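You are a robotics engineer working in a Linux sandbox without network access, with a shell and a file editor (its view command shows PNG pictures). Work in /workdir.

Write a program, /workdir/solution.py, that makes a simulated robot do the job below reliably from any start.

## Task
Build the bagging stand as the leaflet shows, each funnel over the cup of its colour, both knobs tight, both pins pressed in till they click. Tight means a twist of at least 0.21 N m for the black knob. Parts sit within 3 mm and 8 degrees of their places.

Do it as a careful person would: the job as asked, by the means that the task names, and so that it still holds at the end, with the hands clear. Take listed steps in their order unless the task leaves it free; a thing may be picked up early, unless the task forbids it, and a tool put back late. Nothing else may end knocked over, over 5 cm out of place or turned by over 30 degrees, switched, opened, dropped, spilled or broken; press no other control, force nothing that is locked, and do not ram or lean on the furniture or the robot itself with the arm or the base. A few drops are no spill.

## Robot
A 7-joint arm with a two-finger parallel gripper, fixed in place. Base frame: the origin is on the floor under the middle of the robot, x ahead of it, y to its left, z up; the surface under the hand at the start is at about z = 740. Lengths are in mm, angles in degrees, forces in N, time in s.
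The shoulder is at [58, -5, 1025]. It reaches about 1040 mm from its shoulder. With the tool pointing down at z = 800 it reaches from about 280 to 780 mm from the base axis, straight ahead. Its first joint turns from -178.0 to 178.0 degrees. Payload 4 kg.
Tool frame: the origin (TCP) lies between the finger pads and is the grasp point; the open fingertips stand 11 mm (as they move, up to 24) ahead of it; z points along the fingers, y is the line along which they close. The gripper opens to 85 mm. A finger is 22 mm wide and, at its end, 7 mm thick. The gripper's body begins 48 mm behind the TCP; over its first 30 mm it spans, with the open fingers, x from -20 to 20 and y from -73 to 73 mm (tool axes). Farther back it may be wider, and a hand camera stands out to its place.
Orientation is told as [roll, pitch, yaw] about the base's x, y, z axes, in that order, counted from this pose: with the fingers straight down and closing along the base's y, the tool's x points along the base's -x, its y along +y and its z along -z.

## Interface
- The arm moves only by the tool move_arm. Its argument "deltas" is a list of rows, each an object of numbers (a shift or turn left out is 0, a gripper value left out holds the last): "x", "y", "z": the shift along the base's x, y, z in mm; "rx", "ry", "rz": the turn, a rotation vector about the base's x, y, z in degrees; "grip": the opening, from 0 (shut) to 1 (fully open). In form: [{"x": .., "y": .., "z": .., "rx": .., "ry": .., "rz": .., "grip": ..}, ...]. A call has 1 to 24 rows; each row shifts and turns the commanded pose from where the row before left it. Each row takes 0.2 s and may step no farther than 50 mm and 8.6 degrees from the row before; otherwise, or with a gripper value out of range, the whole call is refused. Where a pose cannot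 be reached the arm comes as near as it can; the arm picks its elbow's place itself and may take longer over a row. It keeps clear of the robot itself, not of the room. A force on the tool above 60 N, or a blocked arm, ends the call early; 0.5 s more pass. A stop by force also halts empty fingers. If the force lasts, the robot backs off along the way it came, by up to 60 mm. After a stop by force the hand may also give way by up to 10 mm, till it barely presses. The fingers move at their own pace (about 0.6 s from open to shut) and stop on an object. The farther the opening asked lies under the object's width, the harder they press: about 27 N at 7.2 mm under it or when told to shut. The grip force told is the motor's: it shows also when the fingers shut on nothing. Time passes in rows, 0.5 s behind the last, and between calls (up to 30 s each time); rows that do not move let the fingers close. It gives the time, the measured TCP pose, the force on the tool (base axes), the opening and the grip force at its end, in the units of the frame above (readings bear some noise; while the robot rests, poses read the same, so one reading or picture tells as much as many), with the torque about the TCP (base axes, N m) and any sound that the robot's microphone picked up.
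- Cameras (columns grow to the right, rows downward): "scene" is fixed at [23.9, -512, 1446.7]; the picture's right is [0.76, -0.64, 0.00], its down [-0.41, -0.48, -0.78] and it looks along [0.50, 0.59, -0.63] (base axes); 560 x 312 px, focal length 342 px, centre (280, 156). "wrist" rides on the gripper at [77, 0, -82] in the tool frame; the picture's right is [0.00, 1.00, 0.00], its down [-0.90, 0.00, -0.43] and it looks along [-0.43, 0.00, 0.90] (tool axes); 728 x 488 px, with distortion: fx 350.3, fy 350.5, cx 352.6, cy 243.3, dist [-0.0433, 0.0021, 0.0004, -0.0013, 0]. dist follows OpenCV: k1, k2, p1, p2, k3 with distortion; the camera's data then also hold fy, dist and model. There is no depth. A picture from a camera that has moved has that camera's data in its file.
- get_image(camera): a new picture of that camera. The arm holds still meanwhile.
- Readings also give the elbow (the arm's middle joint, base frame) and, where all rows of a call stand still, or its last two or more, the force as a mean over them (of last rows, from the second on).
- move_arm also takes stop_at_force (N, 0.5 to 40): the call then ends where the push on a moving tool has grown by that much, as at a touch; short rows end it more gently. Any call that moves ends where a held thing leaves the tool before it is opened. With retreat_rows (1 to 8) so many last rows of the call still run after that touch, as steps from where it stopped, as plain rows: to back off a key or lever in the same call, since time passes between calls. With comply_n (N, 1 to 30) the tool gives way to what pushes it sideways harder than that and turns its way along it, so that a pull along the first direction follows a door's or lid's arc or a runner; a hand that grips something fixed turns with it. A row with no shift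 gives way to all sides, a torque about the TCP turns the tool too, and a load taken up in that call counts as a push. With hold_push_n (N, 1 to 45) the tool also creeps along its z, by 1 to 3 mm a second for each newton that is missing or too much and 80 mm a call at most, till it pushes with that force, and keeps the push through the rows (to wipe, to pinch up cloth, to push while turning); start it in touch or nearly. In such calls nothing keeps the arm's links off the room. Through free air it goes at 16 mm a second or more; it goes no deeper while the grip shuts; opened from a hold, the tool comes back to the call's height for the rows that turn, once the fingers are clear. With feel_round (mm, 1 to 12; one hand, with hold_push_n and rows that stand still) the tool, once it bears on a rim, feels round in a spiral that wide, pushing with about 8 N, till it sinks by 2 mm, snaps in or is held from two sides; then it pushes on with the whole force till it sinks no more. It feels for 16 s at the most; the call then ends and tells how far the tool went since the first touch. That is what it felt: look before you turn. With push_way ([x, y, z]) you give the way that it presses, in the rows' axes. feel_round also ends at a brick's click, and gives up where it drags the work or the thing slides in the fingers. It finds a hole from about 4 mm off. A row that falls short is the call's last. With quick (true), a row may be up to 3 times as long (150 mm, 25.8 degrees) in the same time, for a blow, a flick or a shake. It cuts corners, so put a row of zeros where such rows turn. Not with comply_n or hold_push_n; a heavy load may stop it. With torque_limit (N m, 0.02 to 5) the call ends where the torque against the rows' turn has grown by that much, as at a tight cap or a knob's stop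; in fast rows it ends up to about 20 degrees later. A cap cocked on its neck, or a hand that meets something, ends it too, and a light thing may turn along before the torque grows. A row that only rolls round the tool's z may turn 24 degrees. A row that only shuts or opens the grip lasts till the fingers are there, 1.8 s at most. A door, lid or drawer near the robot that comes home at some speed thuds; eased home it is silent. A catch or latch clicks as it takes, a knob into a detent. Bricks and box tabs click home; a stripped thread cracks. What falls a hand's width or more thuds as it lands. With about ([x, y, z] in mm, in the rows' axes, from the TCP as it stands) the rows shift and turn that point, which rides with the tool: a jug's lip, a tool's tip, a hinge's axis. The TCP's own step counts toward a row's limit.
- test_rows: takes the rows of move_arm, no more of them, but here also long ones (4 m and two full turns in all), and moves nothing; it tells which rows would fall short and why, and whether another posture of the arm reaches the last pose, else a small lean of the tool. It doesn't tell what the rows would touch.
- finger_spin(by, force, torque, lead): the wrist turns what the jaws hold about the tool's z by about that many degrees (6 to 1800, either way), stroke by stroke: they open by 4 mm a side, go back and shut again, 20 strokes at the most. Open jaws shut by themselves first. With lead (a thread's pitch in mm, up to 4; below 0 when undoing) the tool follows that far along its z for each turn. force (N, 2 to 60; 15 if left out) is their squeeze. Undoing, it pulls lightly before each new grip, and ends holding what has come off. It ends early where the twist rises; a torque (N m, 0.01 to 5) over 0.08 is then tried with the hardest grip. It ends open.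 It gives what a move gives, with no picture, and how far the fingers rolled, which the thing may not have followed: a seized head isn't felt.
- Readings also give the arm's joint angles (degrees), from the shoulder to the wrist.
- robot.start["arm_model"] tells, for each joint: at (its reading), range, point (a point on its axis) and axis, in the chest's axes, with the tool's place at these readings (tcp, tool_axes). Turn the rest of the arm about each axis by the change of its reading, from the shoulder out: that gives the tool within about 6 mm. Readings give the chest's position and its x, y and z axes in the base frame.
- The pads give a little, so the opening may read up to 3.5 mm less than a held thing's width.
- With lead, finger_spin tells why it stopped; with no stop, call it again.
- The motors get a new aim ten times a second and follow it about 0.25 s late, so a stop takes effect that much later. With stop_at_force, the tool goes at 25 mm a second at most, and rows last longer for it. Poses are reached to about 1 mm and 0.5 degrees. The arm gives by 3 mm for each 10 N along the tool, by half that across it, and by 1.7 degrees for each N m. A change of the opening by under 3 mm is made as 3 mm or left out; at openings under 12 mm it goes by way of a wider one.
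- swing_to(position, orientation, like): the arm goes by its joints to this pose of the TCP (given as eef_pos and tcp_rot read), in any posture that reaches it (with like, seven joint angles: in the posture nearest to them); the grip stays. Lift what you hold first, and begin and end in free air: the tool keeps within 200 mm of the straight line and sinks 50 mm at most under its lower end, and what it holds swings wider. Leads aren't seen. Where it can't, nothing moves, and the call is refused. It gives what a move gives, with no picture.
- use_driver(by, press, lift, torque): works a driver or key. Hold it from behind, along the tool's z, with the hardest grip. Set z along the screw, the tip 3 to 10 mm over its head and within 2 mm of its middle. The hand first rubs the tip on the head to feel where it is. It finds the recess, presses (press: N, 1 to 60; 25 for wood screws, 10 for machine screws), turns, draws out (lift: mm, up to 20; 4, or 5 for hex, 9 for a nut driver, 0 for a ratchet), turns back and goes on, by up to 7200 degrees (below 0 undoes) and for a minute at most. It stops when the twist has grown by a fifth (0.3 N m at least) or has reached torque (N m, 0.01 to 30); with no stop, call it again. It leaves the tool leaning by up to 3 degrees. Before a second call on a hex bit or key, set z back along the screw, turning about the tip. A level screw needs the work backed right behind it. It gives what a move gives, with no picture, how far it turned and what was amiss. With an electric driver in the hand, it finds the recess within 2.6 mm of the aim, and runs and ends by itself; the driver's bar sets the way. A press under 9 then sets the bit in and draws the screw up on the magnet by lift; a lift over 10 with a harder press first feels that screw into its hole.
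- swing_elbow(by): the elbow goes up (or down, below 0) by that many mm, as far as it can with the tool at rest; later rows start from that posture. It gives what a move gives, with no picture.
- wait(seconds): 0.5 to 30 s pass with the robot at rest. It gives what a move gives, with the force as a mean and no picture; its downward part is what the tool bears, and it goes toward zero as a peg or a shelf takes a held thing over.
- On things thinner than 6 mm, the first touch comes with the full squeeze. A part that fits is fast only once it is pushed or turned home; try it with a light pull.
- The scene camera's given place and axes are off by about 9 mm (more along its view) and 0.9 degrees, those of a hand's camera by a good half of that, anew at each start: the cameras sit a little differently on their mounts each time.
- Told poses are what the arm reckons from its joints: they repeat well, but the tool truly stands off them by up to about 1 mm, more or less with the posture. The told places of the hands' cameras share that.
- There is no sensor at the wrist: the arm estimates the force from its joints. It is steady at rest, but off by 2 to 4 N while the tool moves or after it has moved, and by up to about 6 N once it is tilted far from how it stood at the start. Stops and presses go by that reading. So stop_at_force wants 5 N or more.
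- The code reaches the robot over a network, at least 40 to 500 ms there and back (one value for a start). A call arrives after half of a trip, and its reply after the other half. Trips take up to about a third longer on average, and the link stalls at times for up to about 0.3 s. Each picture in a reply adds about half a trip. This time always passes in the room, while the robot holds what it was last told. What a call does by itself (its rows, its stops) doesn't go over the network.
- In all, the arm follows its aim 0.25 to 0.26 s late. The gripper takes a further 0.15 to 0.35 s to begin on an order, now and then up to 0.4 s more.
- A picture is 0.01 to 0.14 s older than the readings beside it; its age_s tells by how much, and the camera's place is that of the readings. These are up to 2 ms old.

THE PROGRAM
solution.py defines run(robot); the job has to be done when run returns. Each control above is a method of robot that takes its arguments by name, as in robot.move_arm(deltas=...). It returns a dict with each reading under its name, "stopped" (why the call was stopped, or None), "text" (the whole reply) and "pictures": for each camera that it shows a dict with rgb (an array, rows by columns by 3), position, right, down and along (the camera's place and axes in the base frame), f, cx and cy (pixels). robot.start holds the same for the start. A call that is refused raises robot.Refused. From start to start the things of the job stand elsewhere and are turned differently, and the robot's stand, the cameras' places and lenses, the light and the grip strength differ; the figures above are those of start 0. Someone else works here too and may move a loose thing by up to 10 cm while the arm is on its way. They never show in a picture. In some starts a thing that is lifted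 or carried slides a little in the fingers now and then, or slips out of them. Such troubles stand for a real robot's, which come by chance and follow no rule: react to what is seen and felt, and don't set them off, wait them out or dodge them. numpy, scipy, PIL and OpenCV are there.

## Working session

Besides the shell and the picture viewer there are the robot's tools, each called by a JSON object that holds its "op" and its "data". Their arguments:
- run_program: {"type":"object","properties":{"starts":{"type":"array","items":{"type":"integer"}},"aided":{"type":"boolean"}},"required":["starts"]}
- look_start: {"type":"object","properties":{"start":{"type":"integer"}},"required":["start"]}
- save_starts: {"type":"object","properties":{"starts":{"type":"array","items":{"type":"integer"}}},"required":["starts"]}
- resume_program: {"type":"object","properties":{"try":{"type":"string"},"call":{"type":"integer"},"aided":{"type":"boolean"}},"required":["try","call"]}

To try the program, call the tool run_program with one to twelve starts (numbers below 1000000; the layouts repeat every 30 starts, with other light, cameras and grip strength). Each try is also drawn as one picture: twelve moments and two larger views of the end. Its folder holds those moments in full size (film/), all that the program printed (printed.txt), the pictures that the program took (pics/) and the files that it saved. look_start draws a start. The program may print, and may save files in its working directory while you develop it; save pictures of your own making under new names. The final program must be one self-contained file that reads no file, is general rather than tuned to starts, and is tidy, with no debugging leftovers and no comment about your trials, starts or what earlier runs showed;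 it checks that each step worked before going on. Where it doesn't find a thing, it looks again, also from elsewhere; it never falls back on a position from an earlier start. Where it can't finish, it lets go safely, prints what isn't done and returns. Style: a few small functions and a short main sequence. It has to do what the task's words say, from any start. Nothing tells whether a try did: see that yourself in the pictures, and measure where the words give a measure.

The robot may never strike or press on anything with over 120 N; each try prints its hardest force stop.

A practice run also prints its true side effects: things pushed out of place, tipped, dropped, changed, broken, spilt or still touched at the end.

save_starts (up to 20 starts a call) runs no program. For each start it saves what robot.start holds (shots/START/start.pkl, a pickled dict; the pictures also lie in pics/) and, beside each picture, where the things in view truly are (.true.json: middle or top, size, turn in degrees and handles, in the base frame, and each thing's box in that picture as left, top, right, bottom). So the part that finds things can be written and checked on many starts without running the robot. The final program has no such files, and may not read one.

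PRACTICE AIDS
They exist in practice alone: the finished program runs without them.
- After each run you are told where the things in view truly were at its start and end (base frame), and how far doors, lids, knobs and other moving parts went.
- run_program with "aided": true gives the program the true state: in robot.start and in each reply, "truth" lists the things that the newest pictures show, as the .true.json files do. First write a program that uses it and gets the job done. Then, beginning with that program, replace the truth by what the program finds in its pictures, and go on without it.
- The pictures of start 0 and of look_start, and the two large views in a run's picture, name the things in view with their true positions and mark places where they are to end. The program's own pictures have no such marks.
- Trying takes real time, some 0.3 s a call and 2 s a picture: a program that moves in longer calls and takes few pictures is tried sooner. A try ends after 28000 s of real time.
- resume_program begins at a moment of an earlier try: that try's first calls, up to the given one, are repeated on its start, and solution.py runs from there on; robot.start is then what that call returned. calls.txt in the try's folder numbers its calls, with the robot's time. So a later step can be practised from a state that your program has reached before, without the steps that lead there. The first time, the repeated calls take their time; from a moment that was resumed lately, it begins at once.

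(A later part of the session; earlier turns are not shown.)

```bash
cd /workdir && cat dev/src/40_find.py dev/src/70_bench.py
```

```text
# ---------------------------------------------------------------- finding things

def neutral_colours(view):
    """The picture as hue, saturation and brightness, with its grey surfaces made neutral and 1 bright."""
    pixels = view.smooth[::4, ::4].reshape(-1, 3)
    grey = pixels[(pixels.min(1) > 0.68 * pixels.max(1)) & (pixels.min(1) > 80)]
    return cv2.cvtColor(view.smooth / np.median(np.r_[grey, [[160] * 3]], 0).astype(np.float32), cv2.COLOR_RGB2HSV)


def disc(radius, inner=0):
    radii = np.hypot(*np.mgrid[-int(radius):int(radius) + 1, -int(radius):int(radius) + 1])
    return ((radii >= inner) & (radii <= radius)).astype(np.uint8)


def washer_mask(saturation, brightness, scale):
    """A white washer may look like the table; what marks it is a dark spot in a pale ring (scale: pixels per mm)."""
    shade, face = cv2.GaussianBlur(np.log(brightness + 0.1), (0, 0), scale), disc(8.2 * scale, 6.8 * scale)
    around = cv2.erode(shade, face)
    spots = (around - shade) * (around > -0.75) * (cv2.filter2D(saturation, -1, face / face.sum()) < 0.22)
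    middles = (spots == cv2.dilate(spots, disc(16 * scale))) * np.clip((spots - 0.04) / 0.12, 0, 1)
    return cv2.dilate(middles, disc(11 * scale))


@lru_cache(maxsize=24)
def colour_masks(view):
    hue, saturation, brightness = np.moveaxis(neutral_colours(view), 2, 0)

    def tinted(middle, spread, least):
        return (abs(wrap(hue - middle)) < spread) & (saturation > least)

    fingers = np.zeros(hue.shape, np.uint8)
    for part in view.hand:
        cv2.fillConvexPoly(fingers, cv2.convexHull(view.project(part.corners).astype(np.int32)), 1)
    masks = dict(red=tinted(-4, 19, 0.48), yellow=tinted(50, 14, 0.48), blue=tinted(228, 24, 0.28),
                 green=tinted(138, 40, 0.2), wood=tinted(28, 12, 0.17), glare=view.smooth.min(2) > 250,
                 black=np.clip((0.62 - brightness) / 0.2, 0, 1) * (saturation < 0.35),
                 white=washer_mask(saturation, brightness, view.focal[0] / (view.eye[2] - TABLE_Z - BOARD_TOP)))
    free = 1 - cv2.dilate(fingers, np.ones((11, 11)))
    return {colour: (255.0 * mask * free).astype(np.uint8) for colour, mask in dict(masks, free=1).items()}


def colour_at(view, colour, points):
    """Whether the picture shows the colour at these points of the base frame."""
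    pixels = view.project(points).astype(np.float32)
    flat = np.pad(pixels.reshape(-1, 2), ((0, -(pixels.size // 2) % 1024), (0, 0))).reshape(-1, 1024, 2)
    return sample(colour_masks(view)[colour], flat).ravel()[:pixels.size // 2].reshape(pixels.shape[:-1]) / 255


def find_board(views):
    """Matches the outline of the board's bare wood with the views. Gives its pose and how well it matches."""
    cell = 5
    x, y = np.meshgrid(np.arange(-300, 1200, cell), np.arange(-800, 1000, cell))
    ground = np.stack([x, y, np.full(x.shape, TABLE_Z + BOARD_TOP)], -1)
    votes = sum(2 * colour_at(view, "wood", ground) - colour_at(view, "free", ground) for view in views)
    around = np.stack([*np.meshgrid(*[np.arange(-450, 451, cell)] * 2), np.full((181, 181), 15)], -1)
    best = (0, None)
    for yaw in range(0, 360, 3):
        points = around @ turn(yaw * Z)
        outside = BOARD.distance(points - 10 * Z)
        wood = (outside < 0) & (BASE.distance(points) > 0)
        pattern = (2.0 * wood - (outside < 35)).astype(np.float32)
        match = cv2.filter2D(np.clip(votes, -1, 1), -1, pattern, borderType=cv2.BORDER_CONSTANT) / abs(pattern).sum()
        if match.max() > best[0]:
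            best = (match.max(), pose(ground.reshape(-1, 3)[match.argmax()] - BOARD_TOP * Z, turn(yaw * Z)))
    return best[1], best[0]


def slide_search(views, thing, frame, ranges, others=()):
    """Slides the frame that carries a thing over x, y and yaw ranges, to where its edges show best."""
    shifts = np.array([(x, y, 0) for x in ranges[0] for y in ranges[1]], float)
    scores = np.zeros((len(ranges[2]), len(shifts)))
    for view in views:
        edges = thing.shape.edges(thing.moved(frame).local(view.eye))
        edges = edges[np.linspace(0, len(edges) - 1, 150).astype(int)]
        dx, dy = [cv2.Sobel(view.smooth, -1, *order, scale=1 / 8) for order in ((1, 0), (0, 1))]
        slant = np.dstack([(dx * dx - dy * dy).sum(2), 2 * (dx * dy).sum(2)]) * (colour_masks(view)["free"][..., None] > 0)
        slant = cv2.GaussianBlur(slant / (norm(slant, axis=2, keepdims=True) + 20), (0, 0), 2)
        for row, yaw in zip(scores, ranges[2]):
            placed = frame @ pose(rotation=turn(yaw * Z)) @ thing.pose
            points = apply(placed, edges[:, :3])
            along = unit(view.project(apply(placed, edges[:, :3] + edges[:, 3:])) - view.project(points))
            wanted = np.c_[along[:, 1] ** 2 - along[:, 0] ** 2, -2 * along[:, 0] * along[:, 1]]
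            row += (sample(slant, view.project(points + (shifts @ frame[:3, :3].T)[:, None])) * wanted).sum((1, 2))
    yaw, shift = np.unravel_index(scores.argmax(), scores.shape)
    start = frame @ pose(shifts[shift], turn(ranges[2][yaw] * Z))
    return fit(views, [thing], start, (8, 8, 1, 0.1, 0.1, 4), (6, 4, 3, 2, 2), others)


def find_leaflet(views, board):
    ranges = np.arange(-120, 121, 4), np.arange(-50, 51, 3), np.arange(-12, 12.1, 1)
    return slide_search(views, LEAFLET, board @ pose((0, 215, 0)), ranges)


def read_colour_order(views, leaflet):
    """The funnels' colours from left to right in the leaflet's picture from above."""
    def shown(order):
        return sum(colour_at(view, colour, apply(leaflet, spot)).sum()
                   for view in views for colour, spot in zip(order, FUNNELS_ON_LEAFLET))
    return max(itertools.permutations(("blue", "yellow", "red")), key=shown)


@lru_cache(maxsize=None)
def attitudes(shape):
    """The ways in which a part may be turned as it lies about."""
    if isinstance(shape, Block):
        return [turn(yaw * Z) @ turn(pitch * Y) @ turn(roll * X)
                for yaw in range(0, 180, 12) for pitch in (0, -18, 18) for roll in (0, -25, 25, 90)]
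    if shape is WASHER:
        return [np.eye(3)] + [turn(yaw * Z) @ turn(42 * Y) for yaw in range(0, 360, 45)]
    tilts = (0, 18, 36, 54, 72, 90) + (() if shape in (TUBE, PIN) else (110, 135, 180))
    return [turn(yaw * Z) @ turn(tilt * Y) for tilt in tilts
            for yaw in np.linspace(0, 360, 1 + int(23 * np.sin(np.radians(tilt))), endpoint=False)]


def masking(colour):
    """What may show in place of this colour where a thing of it is."""
    return {"red", "yellow", "blue", "green", "glare" if colour == "yellow" else colour} - {colour}


class Space:
    """A grid of points in the board's frame; tells how well each agrees with a colour in the views."""
    CELL = 3

    def __init__(self, views, board, low, high, blockers):
        self.views, self.board, self.blockers = views, board, blockers
        axes = [np.arange(a, b, self.CELL, dtype=np.float32) for a, b in zip(low, high)]
        layers = np.stack(np.meshgrid(*axes, indexing="ij"), -1)
        self.points = np.array([apply(board, layer).astype(np.float32) for layer in layers])
        self.pixels = [np.array([view.project(layer.reshape(-1, 3)).round().astype(np.int16) for layer in self.points])
                       for view in views]

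    @lru_cache(maxsize=1)
    def agreement(self, colour):
        hits = sum(cv2.remap(colour_masks(view)[colour], pixels, None, cv2.INTER_NEAREST) / np.float32(255)
                   for view, pixels in zip(self.views, self.pixels))
        hits = hits.reshape(self.points.shape[:3])
        likely = hits > 1
        points, seen = self.points[likely], 0.3
        for view in self.views if len(points) else ():
            hidden = np.any([thing.hides(points, view.eye) for thing in self.blockers], 0)
            hit = colour_at(view, colour, points)
            others = sum(colour_at(view, other, points) for other in masking(colour))
            hits[likely] -= hit * hidden
            seen = seen + np.maximum(colour_at(view, "free", points) - 0.7 * others, hit) * ~hidden
        hits[likely] /= seen
        return hits * likely

    def spots(self, shape, colour, known):
        """The cells where the middle of such a part may be: in that colour, near a support, and on no other part."""
        core = ndimage.uniform_filter(self.agreement(colour), max(3, int(1.2 * shape.half.min() / self.CELL) | 1))
        cells = np.argwhere(core > 0.4)
        points = self.points[tuple(cells.T)]
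        gaps = np.array([thing.distance(points) for thing in known])
        free = (gaps > 0.5 * shape.half.min()).all(0)
        free &= gaps[[thing.name != "leaflet" for thing in known]].min(0) < shape.half.max() + 6
        for thing in known:
            level = abs(thing.local(points * (1, 1, 0) + thing.place * Z))
            free &= (level > thing.shape.half + 0.7 * shape.half.min()).any(1) | (thing.colour != colour)
        return cells[free][np.argsort(-core[tuple(cells[free].T)])[:5000]]

    def guesses(self, shape, colour, known):
        """For each spot of that colour, the poses that keep most of the shape inside it."""
        cells = self.spots(shape, colour, known)
        skin = shape.rims[np.linspace(0, len(shape.rims) - 1, 70).astype(int), :3]
        skin = np.r_[skin * (1 - 1.5 / shape.half), skin[::3] * (0.8, 0.8, 0.3)]
        padded, turns = np.pad(self.agreement(colour), 16), attitudes(shape)
        strides = np.array(padded.strides) // padded.itemsize
        cover = np.array([padded.ravel()[((cells + 16) @ strides)[:, None]
                                         + np.round(skin @ way.T / self.CELL).astype(int) @ strides].mean(1)
                          for way in turns])
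        while cover.size and cover.max() > 0.3:
            apart = norm((cells - cells[cover.max(0).argmax()])[:, :2], axis=1) * self.CELL
            near = apart < 4 + 0.7 * shape.half.max()
            local, cells_near = cover[:, near], cells[near]
            ranked = sorted({0, *np.argsort(-local.max(1))[:8]})
            yield [pose(self.points[tuple(cells_near[local[k].argmax()])], self.board[:3, :3] @ turns[k]) for k in ranked]
            cover, cells = cover[:, ~near], cells[~near]


def colour_share(thing, views, others):
    """How much of a thing shows in its colour."""
    points, hits, seen = apply(thing.pose, thing.shape.rims[:, :3] * (1 - 1.5 / thing.shape.half)), 0, 10
    for view in views:
        shown = ~np.any([other.hides(points, view.eye) for other in others], 0)
        masked = sum(colour_at(view, other, points) for other in masking(thing.colour))
        hit = colour_at(view, thing.colour, points)
        hits += hit @ shown
        seen += np.maximum(colour_at(view, "free", points) - 0.7 * masked, hit) @ (0.4 + 0.6 * shown)
    return hits / seen


def gap_under(thing, others):
    return min(other.distance(apply(thing.pose, thing.shape.rims[:, :3])).min() for other in others)


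def evidence(thing, views, others):
    """How much of the pictures a fitted thing explains: edges that show count for it, the others against it."""
    likely = 0.8 if thing.pose[2, 2] < -0.5 else 1
    return likely * (thing.score - 0.25) * sum(len(visible_edges(view, [thing], others)) for view in views)


def flipped(part):
    return replace(part, pose=part.pose @ pose(rotation=turn(180 * X)))


def mouth_first(cup, views):
    """The cup with its z out of its mouth: the end whose inside looks darker than its rim."""
    def hollowness(end):
        rings = apply(end.pose, [ring(radius, CUP.half[2], 24)[:, :3] for radius in (19.5, 16)])
        facing = [view for view in views if angle_between(view.eye - rings[0].mean(0), end.pose[:3, 2]) < 68
                  and colour_at(view, "free", rings).mean() > 0.8]
        shades = [np.log(sample(view.smooth, view.project(rings)).max(2) + 10) for view in facing]
        log("hollow", [round(float(np.median(rim - inside)), 2) for rim, inside in shades]) if 50 < tilt_of(end) < 130 and end.score > .5 else 0  # dbg
        return sum(np.median(rim - inside) - 0.28 for rim, inside in shades)

    return max((cup, flipped(cup)), key=hollowness)


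def best_fit(part, guesses, views, others):
    """Fits the part from each guess, then tries the best one end for end, higher and lower."""
    def best_of(starts, reaches):
        tries = [refit(replace(part, pose=start), views, others, reaches=reaches) for start in starts]
        return max(tries, key=lambda thing: evidence(thing, views, others))

    close = any(norm(view.eye - guesses[0][:3, 3]) < 280 for view in views)
    best = best_of(guesses, (9, 7, 5, 4, 3) if close else (5, 4, 3))
    lifts = 0, 5, -5, -np.clip(gap_under(best, others), -12, 12)
    best = best_of([pose(lift * Z) @ end.pose for lift in lifts for end in (best, flipped(best))], (4, 3, 2, 2))
    return mouth_first(best, views) if part.shape is CUP else best


def find_part(space, part, known):
    """The best match for a part among the spots of its colour that no known thing takes up, or None."""
    found = []
    for guesses in itertools.islice(space.guesses(part.shape, part.colour, known), 10):
        spot = guesses[0][:3, 3]
        guesses += [part.pose] if part.pose is not None and norm(part.place - spot) < 25 else []
        views = [view for view in space.views if colour_at(view, "free", spot[None])[0] > 0.5]
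        others = [thing for thing in known if thing.distance(spot) < 120]
        best = best_fit(part, guesses, views, others)
        resting = np.exp(-(max(abs(gap_under(best, others)) - 4, 0) / 6) ** 2)
        found.append(replace(best, score=best.score * resting * colour_share(best, views, others)))
        if found[-1].score > 0.62:
            break
    return max(found, key=lambda thing: thing.score, default=None)


# ---------------------------------------------------------------- the bench as it is known

COLOURS = ("blue", "yellow", "red")
KIT = ([Thing(f"{colour} {name}", shape, None, colour) for name, shape in (("funnel", FUNNEL), ("cup", CUP))
        for colour in COLOURS] + [Thing("keeper", KEEPER, None, "yellow")]
       + [Thing(f"{which} {name}", shape, None, colour) for which in ("left", "right")
          for name, shape, colour in (("tube", TUBE, "green"), ("knob", KNOB, "black"), ("washer", WASHER, "white"))])
STORED = [standing("bridge", BRIDGE, 0, -100, 21), standing("pad", PAD, 260, -110, 17),
          standing("far pin", PIN, 288, 130, 11), standing("near pin", PIN, 332, 130, 11)]
FOUND = 0.35


@dataclass
class Bench:
    board: np.ndarray
    leaflet: np.ndarray = None
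    parts: dict = field(default_factory=dict)
    last_seen: dict = field(default_factory=dict)

    def lose(self, part):
        self.parts.pop(part.name, None)
        self.last_seen[part.name] = part.place * (1, 1, 0) + (TABLE_Z + 20) * Z

    def move_board(self, board):
        """Takes in a new pose of the board; what lies on it has gone along."""
        for name, part in self.parts.items():
            if (abs(apply(inv(self.board), part.place)[:2]) < BOARD.shape.half[:2]).all():
                self.parts[name] = part.moved(board @ inv(self.board))
        self.board = board

    def obstacles(self, without=None):
        fixed = [thing.moved(self.board) for thing in (TABLE, *LANDMARKS, *CLEATS)]
        return (fixed + [BEHIND_LEAFLET.moved(self.leaflet), *[thing.moved(self.board) for thing in NEXT_BENCH]]
                + [part for part in self.parts.values() if without is None or part.name != without.name])

    def known(self, without=None):
        return [thing for thing in self.obstacles(without) if thing.name != "neighbour"]


UNKNOWN = [box("table", (-2000, -2000, 0), (2000, 2000, TABLE_Z + 150))]


def view_from(arm, frame, eye, target, top=Y, obstacles=UNKNOWN):
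    """A picture from an eye to a target, all given in a frame."""
    travel(arm, arm.looking(apply(frame, eye), apply(frame, target), frame[:3, :3] @ top), obstacles, 85)
    return arm.look()


def overview(arm):
    """Looks down from high up, at one bearing after another, till the board shows."""
    arm.go(within_reach(pose([*arm.tool[:2, 3], TABLE_Z + 380], arm.tool[:3, :3])))
    views, ahead = [], np.degrees(np.arctan2(arm.tool[1, 3], arm.tool[0, 3]))
    for bearing in (np.clip(ahead, -15, 60), 45, 0, -45, 90):
        views.append(view_from(arm, pose(TABLE_Z * Z, turn(bearing * Z)), (500, 0, 560), (500, 0, 0), X))
        board, match = find_board(views)
        log("board", match)  # dbg
        if match > 0.5:
            return board, views
    raise Trouble("the work board was not found")


def survey(arm, board, shift=0):
    """Pictures all over the board and the table round it."""
    near = [((x + shift, -70, 385), (x + shift, -130, 0)) for x in (-340, -170, 0, 170, 340)]
    far = [((x - shift, 90, 390), (x - shift, 110, 0)) for x in (350, 230, 70, -120, -240, -360)]
    return [view_from(arm, board, *stand) for stand in near + far]


def place_board(arm, bench, views):
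    """Calibrates the camera on the board and finds the leaflet."""
    slanted = [view_from(arm, bench.board, (110 * side, 10, 330), (20 * side, 20, 20), side * X + 0.2 * Y)
               for side in (-1, 1)]
    bench.board, arm.correction = calibrate(views + slanted, bench.board)
    bench.leaflet, score = find_leaflet(views[-6:], bench.board)
    log("calibrated", bench.board[:3, 3], turn_of(bench.board[:3, :3]), arm.correction, "leaflet", score)  # dbg


def space_for(bench, views, low=(-550, -230), high=(450, 460)):
    return Space(views, bench.board, (*low, 0), (*high, 100), [BEHIND_LEAFLET.moved(bench.leaflet), BASE.moved(bench.board)])


def explore(arm):
    """Finds the board, the leaflet and the parts. Gives the bench and the leaflet's order of colours."""
    board, views = overview(arm)
    bench = Bench(board)
    views += survey(arm, board)
    place_board(arm, bench, views)
    bench.parts = {part.name: part.moved(bench.board) for part in STORED}
    space = space_for(bench, views[-11:])
    for part in KIT:
        found = find_part(space, part, bench.known())
        if found and found.score > FOUND:
            bench.parts[part.name] = found
        log(part.name, *([found.score, apply(inv(bench.board), found.place), angle_between(found.pose[:3, 2], Z)] if found else []))  # dbg
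    return bench, read_colour_order(views, bench.leaflet)


def views_round(arm, bench, spot, height, spread, along=None):
    """Pictures of a spot from three sides, and from both ends of a level way along, as far as the arm gets there."""
    frame, views = pose(spot, turn(np.degrees(np.arctan2(spot[1], spot[0])) * Z)), []
    stands = [(spread * np.array(side), (0, 0, 0)) for side in ((-0.3, 1, 0), (0.4, 0, 0), (-0.3, -1, 0))]
    for way in () if along is None else unit(along * (1, 1, 0)) @ frame[:3, :3] * [[1], [-1]]:
        stands.append((160 * way, 70 * way))
    for eye, target in stands:
        for rise in (0, 60, 120):
            try:
                views.append(view_from(arm, frame, eye + (height + rise) * Z, target, X, bench.obstacles()))
                break
            except Trouble:
                continue
    return views


def search_near(arm, bench, part, spot, reach, along=None):
    """Looks for a part within that reach of a spot."""
    views = views_round(arm, bench, spot, 200 + reach, 60 + 0.3 * reach, along)
    middle = apply(inv(bench.board), spot)[:2]
    return find_part(space_for(bench, views, middle - reach - 45, middle + reach + 45), part, bench.known(part))


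def search(arm, bench, part):
    """Finds a part whose place is not known: round where it was last seen first, then all over."""
    spot = bench.last_seen.get(part.name)
    bench.parts.pop(part.name, None)
    for shift in (None, 0, 45) if spot is not None else (45, 0):
        if shift is None:
            found = search_near(arm, bench, part, spot, 130)
        else:
            found = find_part(space_for(bench, survey(arm, bench.board, shift)), part, bench.known())
        log("search", part.name, shift, *([found.score, apply(inv(bench.board), found.place)] if found else []))  # dbg
        if found and found.score > FOUND:
            bench.parts[part.name] = found
            return found
    raise Trouble(f"the {part.name} was not found")
```

```bash
cd /workdir && cat dev/src/50_arm.py; cat dev/build.py; cat dev/ed.py
```

```text
# ---------------------------------------------------------------- the arm

SHOULDER, UPPER_ARM, FOREARM, WRIST_TO_TCP = np.array([60, 0, 1025.0]), 420.8, 314.4, 309.5
JOINT_AXES, JOINT_LIMITS = [Z, Y, -Z, Y, -Z, Y, -Z], np.array([175, 126, 175, 145, 175, 117, 175])
NEAREST, FARTHEST = 255, 722


class Trouble(Exception):
    """A step that did not work out."""


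def tool_at(joints):
    frame = pose(SHOULDER)
    for axis, angle, length in zip(JOINT_AXES, joints, (0, UPPER_ARM, 0, FOREARM, 0, WRIST_TO_TCP, 0)):
        frame = frame @ pose(rotation=turn(axis * angle)) @ pose(length * Z)
    return frame @ pose(rotation=turn(180 * Z))


def wrist_of(tool):
    return tool[:3, 3] - WRIST_TO_TCP * tool[:3, 2] - SHOULDER


def posture(tool):
    """The most comfortable joint angles for a tool pose, and how uncomfortable they are (inf: out of reach)."""
    wrist = wrist_of(tool)
    if not NEAREST - 1 < norm(wrist) < FARTHEST + 1:
        return None, np.inf
    q4 = np.arccos((wrist @ wrist - UPPER_ARM ** 2 - FOREARM ** 2) / (2 * UPPER_ARM * FOREARM))
    q3 = np.radians(np.arange(-70, 71, 7))
    ahead, aside = FOREARM * np.sin(q4) * np.array([np.cos(q3), -np.sin(q3)])
    out = np.sqrt(np.maximum(wrist[:2] @ wrist[:2] - aside ** 2, 1))
    q2 = np.arctan2(out, wrist[2]) - np.arctan2(ahead, UPPER_ARM + FOREARM * np.cos(q4))
    q1 = np.arctan2(wrist[1], wrist[0]) - np.arctan2(aside, out)
    forearm = Rotation.from_euler("ZYZ", np.c_[q1, q2, -q3]).as_matrix() @ turn(np.degrees(q4) * Y)
    rest = forearm.transpose(0, 2, 1) @ tool[:3, :3] @ turn(180 * Z)
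    joints = np.degrees(np.c_[q1, q2, q3, np.full(len(q3), q4), -np.arctan2(rest[:, 1, 2], rest[:, 0, 2]),
                              np.arccos(np.clip(rest[:, 2, 2], -1, 1)), -np.arctan2(rest[:, 2, 1], -rest[:, 2, 0])])
    joints = np.r_[joints, wrap(joints * (1, 1, 1, 1, 1, -1, 1) + (0, 0, 0, 0, 180, 0, 180))]
    room = JOINT_LIMITS - abs(joints)
    costs = (((joints[:, 2] / 45) ** 2 + (joints[:, 4] / 70) ** 2 + (joints[:, 6] / 130) ** 2) / 2
             + (np.maximum(25 - room, 0) ** 2).sum(1) / 400 + max(norm(wrist) - 690, 0) / 30)
    costs[(room.min(1) < 3) | np.tile(out < 50, 2)] = np.inf
    return joints[costs.argmin()], costs.min()


def within_reach(tool):
    """The pose, shifted towards or away from the robot as far as needed to be reached."""
    wrist = wrist_of(tool)
    out = np.sqrt(max(np.clip(norm(wrist), NEAREST, FARTHEST) ** 2 - wrist[2] ** 2, 0))
    return pose(unit(wrist * (1, 1, 0)) * (out - norm(wrist[:2]))) @ tool


def between(start, goal):
    """Poses along the straight way to the goal; the hand's camera never swings round by the robot's side."""
    def split(tool):
        lean = turn_onto(-Z, tool[:3, 2])
        bearing, facing = [np.degrees(np.arctan2(way[1], way[0])) for way in (tool[:3, 3], lean.T @ tool[:3, 0])]
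        return np.r_[tool[:3, 3], turn_of(lean), bearing + wrap(facing - bearing)]

    a, b = split(start), split(goal)
    b[6] = a[6] + wrap(b[6] - a[6]) if abs(wrap(b[6] - a[6])) < 25 else b[6]
    count = int(max(norm((b - a)[:3]) / 40, (norm((b - a)[3:6]) + abs(b - a)[6]) / 8)) + 1
    return [pose(v[:3], turn(v[3:6]) @ turn((v[6] + 180) * Z) @ TOOL_DOWN) for v in np.linspace(a, b, count + 1)[1:]]


def difference(a, b):
    """How far apart two poses are, in mm and in degrees."""
    return norm(a[:3, 3] - b[:3, 3]), norm(turn_of(a[:3, :3] @ b[:3, :3].T))


class Arm:
    """The robot's controls in terms of tool poses."""

    def __init__(self, robot):
        self.robot, self.correction, self.held, self.heard = robot, np.zeros(9), None, ""
        self.read(robot.start)
        self.aim = self.tool
        self.mount = inv(self.tool) @ camera_pose(robot.start["pictures"]["wrist"])

    def read(self, reply):
        self.tool = pose(reply["eef_pos"], Rotation.from_euler("xyz", reply["tcp_rot"], True).as_matrix() @ TOOL_DOWN)
        self.width, self.joints = reply["grip_width"], np.array(reply["joint angles"])
        self.force, self.stopped, self.text = np.array(reply["wrist_force"]), reply.get("stopped"), reply.get("text", "")
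        self.heard += str(reply.get("heard") or "")
        self.calls = getattr(self, "calls", -1) + 1; self.reply = reply  # dbg
        log(f"#{self.calls}", self.tool[:3, 3].round(1), self.joints.round(), self.force, self.width, f"t={reply['time_s']:.0f}/{time.time() - T0:.0f}", (self.stopped or "")[:60], reply.get("heard", ""))  # dbg

    def command(self, control, **arguments):
        try:
            self.read(getattr(self.robot, control)(**arguments))
        except self.robot.Refused as refusal:
            raise Trouble(f"{control} was refused: {refusal}") from None
        self.aim = self.tool

    def follow(self, poses, width=None, **options):
        """Moves through the poses, a row each. Tells whether nothing stopped it."""
        for first in range(0, len(poses), 24):
            chain = [self.aim, *poses[first:first + 24]]
            steps = [np.r_[b[:3, 3] - a[:3, 3], turn_of(b[:3, :3] @ a[:3, :3].T)] for a, b in zip(chain, chain[1:])]
            rows = [dict(zip(("x", "y", "z", "rx", "ry", "rz"), step.tolist())) for step in steps]
            grip = {} if width is None else {"grip": float(np.clip(width / 85, 0, 1))}
            self.command("move_arm", deltas=[{**row, **grip} for row in rows], **options)
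            if self.stopped or max(difference(self.tool, chain[-1])) > 6:
                return False
            self.aim = chain[-1]
        return True

    def go(self, goal, **options):
        return self.follow(between(self.aim, goal), **options)

    def trim(self, goal):
        """Moves to the goal in free air, and once more if the measured pose falls short of it."""
        self.go(goal)
        shift, angle = difference(self.tool, goal)
        if 1.2 < shift < 10 or 0.5 < angle < 5:
            self.aim = self.tool
            self.go(goal)

    def roll_to(self, goal):
        """Goes to a nearby pose that differs mostly by a roll, in the long rows that rolling allows."""
        way = between(self.aim, goal)
        rolls = [turn_of(b[:3, :3] @ a[:3, :3].T)[2] for a, b in zip([self.aim, *way], way)]
        steps = np.linspace(-sum(rolls), 0, 2 + int(abs(sum(rolls)) / 24))
        self.go(goal @ pose(rotation=turn(-steps[0] * Z)))
        self.follow([goal @ pose(rotation=turn(-step * Z)) for step in steps[1:]])

    def grip(self, width):
        self.follow([self.aim], width)

    def swing(self, goal):
        angles = Rotation.from_matrix(goal[:3, :3] @ TOOL_DOWN).as_euler("xyz", True)
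        self.command("swing_to", position=goal[:3, 3].tolist(), orientation=angles.tolist(),
                     like=posture(goal)[0].tolist())

    def contorted(self):
        """Whether the joints have drifted far from the comfortable posture for the pose."""
        joints, _ = posture(self.tool)
        return joints is not None and abs(self.joints - joints).max() > 50

    def look(self):
        reply = self.robot.get_image(camera="wrist")
        self.calls += 1; self.truth = reply.get("truth"); log(f"#{self.calls} look"); SHOTS[self.calls] = self.tool, self.width  # dbg
        return View(reply["pictures"]["wrist"], self.tool, self.width, self.mount, self.correction)

    def looking(self, eye, target, top):
        """The tool pose that puts the camera at the eye, facing the target, with the picture's top that way."""
        along = unit(target - eye)
        right = unit(np.cross(along, top))
        return within_reach(pose(eye, np.c_[right, np.cross(along, right), along]) @ inv(self.mount))


# ---------------------------------------------------------------- keeping clear

def skin_of(thing, spacing):
    """Points all over the outside of a thing."""
    half = thing.shape.half
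    if isinstance(thing.shape, Block):
        grid = np.array(list(itertools.product(*[np.linspace(-h, h, 2 + int(2 * h / spacing)) for h in half])))
        return apply(thing.pose, grid[np.isclose(abs(grid), half).any(1)])
    corners = thing.shape.section
    outline = np.vstack([np.linspace(a, b, 1 + int(norm(b - a) / spacing), endpoint=False)
                         for a, b in zip(corners, np.roll(corners, -1, 0))])
    return apply(thing.pose, np.vstack([ring(r, z, 6 + int(6.3 * r / spacing))[:, :3] for r, z in outline if r > 0]))


@lru_cache(maxsize=None)
def hand_skin(width):
    """Points on the hand, each with the berth it needs: little at the fingertips, more farther back."""
    points = np.vstack([skin_of(part, 5 if part.place[2] > -20 else 9 if part.place[2] > -110 else 15)
                        for part in hand(width)])
    return np.c_[points, np.interp(fingertip(width) - points[:, 2], (0, 15, 110, 250), (0.7, 1.5, 4, 12))]


def room_for(tool, skin, obstacles, enough=30):
    """The least room to spare between the skin's points, carried by the tool, and the obstacles."""
    points, room = apply(tool, skin[:, :3]), enough
    low, high = points.min(0) - enough, points.max(0) + enough
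    for thing in obstacles:
        least, most = thing.bounds
        if (least < high).all() and (most > low).all():
            near = ((points > least - room - 12) & (points < most + room + 12)).all(1)
            room = np.min(thing.distance(points[near]) - skin[near, 3], initial=room)
            if room < 0:
                break
    return room


def clear_way(start, goal, skin, obstacles):
    """The lowest way up, across and down that keeps a good berth."""
    rooms = [min(room_for(end, skin, obstacles), 15) for end in (start, goal)]
    for height in (0, *(max(start[2, 3], goal[2, 3]) + np.arange(0, 300, 25))):
        over_start, over_goal = [pose(max(height - end[2, 3], 0) * Z) @ end for end in (start, goal)]
        legs = [between(start, over_start), between(over_start, over_goal), between(over_goal, goal)]
        legs = [[within_reach(tool) for tool in leg] for leg in legs]
        needed = min(rooms[0], 3) - 1, 14, min(rooms[1], 3) - 1
        if all(room_for(tool, skin, obstacles) >= least for leg, least in zip(legs, needed) for tool in leg):
            way = [start, *legs[0], *legs[1], *legs[2]]
            return [tool for a, b in zip(way, way[1:]) if max(difference(a, b)) > 1e-3
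                    for tool in (between(a, b) if difference(a, b)[0] > 48 else [b])]
    raise Trouble("no clear way")


def straighten(arm, goal, skin, obstacles):
    """Swings, high over the table, into the comfortable posture for the goal."""
    def aloft(tool, height):
        radius = np.hypot(*tool[:2, 3])
        return within_reach(pose([*tool[:2, 3] * np.clip(radius, 420, 560) / radius, height], tool[:3, :3]))

    for height in TABLE_Z + np.arange(280, 500, 50):
        start, end = aloft(arm.tool, height), aloft(goal, height)
        joints = [posture(tool)[0] for tool in (start, end)]
        sweep = np.linspace(arm.joints + joints[0] - posture(within_reach(arm.tool))[0], joints[1], 15)
        if min(room_for(tool_at(angles), skin, obstacles, 60) for angles in sweep) >= 60:
            break
    arm.follow(clear_way(arm.aim, start, skin, obstacles))
    arm.swing(end)


def travel(arm, goal, obstacles, width=None):
    """Takes the hand, and what it holds, to the goal without touching anything."""
    skin = hand_skin(round(max(arm.width, width or 0)))
    if arm.held:
        skin = np.r_[skin, np.pad(skin_of(arm.held, 8), ((0, 0), (0, 1)))]
    for attempt in range(3):
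        if attempt or arm.contorted():
            straighten(arm, goal, skin, obstacles)
        if arm.follow(clear_way(arm.aim, goal, skin, obstacles), width):
            return
        if arm.stopped:
            raise Trouble(f"stopped on the way: {arm.stopped}")
    raise Trouble("could not reach a pose")


import sys,glob,re
src=''.join(open(f).read() for f in sorted(glob.glob('/workdir/dev/src/*.py')))
if 'final' in sys.argv:
    src=re.sub(r'# dbg-begin.*?# dbg-end\n','',src,flags=re.S)
    src=''.join(l for l in src.splitlines(True) if not l.rstrip().endswith('# dbg'))
for a in sys.argv[1:]:
    if a.endswith('.py'): src+='\n\n'+open(a).read()
open('/workdir/solution.py','w').write(src.rstrip('\n')+'\n')
def sub(p,a,b,n=1):
    s=open(p).read(); assert s.count(a)>=1,(p,a); open(p,'w').write(s.replace(a,b) if n==0 else s.replace(a,b,n))
def cut(p,a,b,new):
    s=open(p).read(); i=s.index(a); j=s.index(b,i) if b else len(s); open(p,'w').write(s[:i]+new+s[j:])
G,MO,FI,F,A,P,B,W,M=['/workdir/dev/src/%s.py'%n for n in ('10_geometry','20_models','30_fit','40_find','50_arm','60_plan','70_bench','80_work','90_main')]
```

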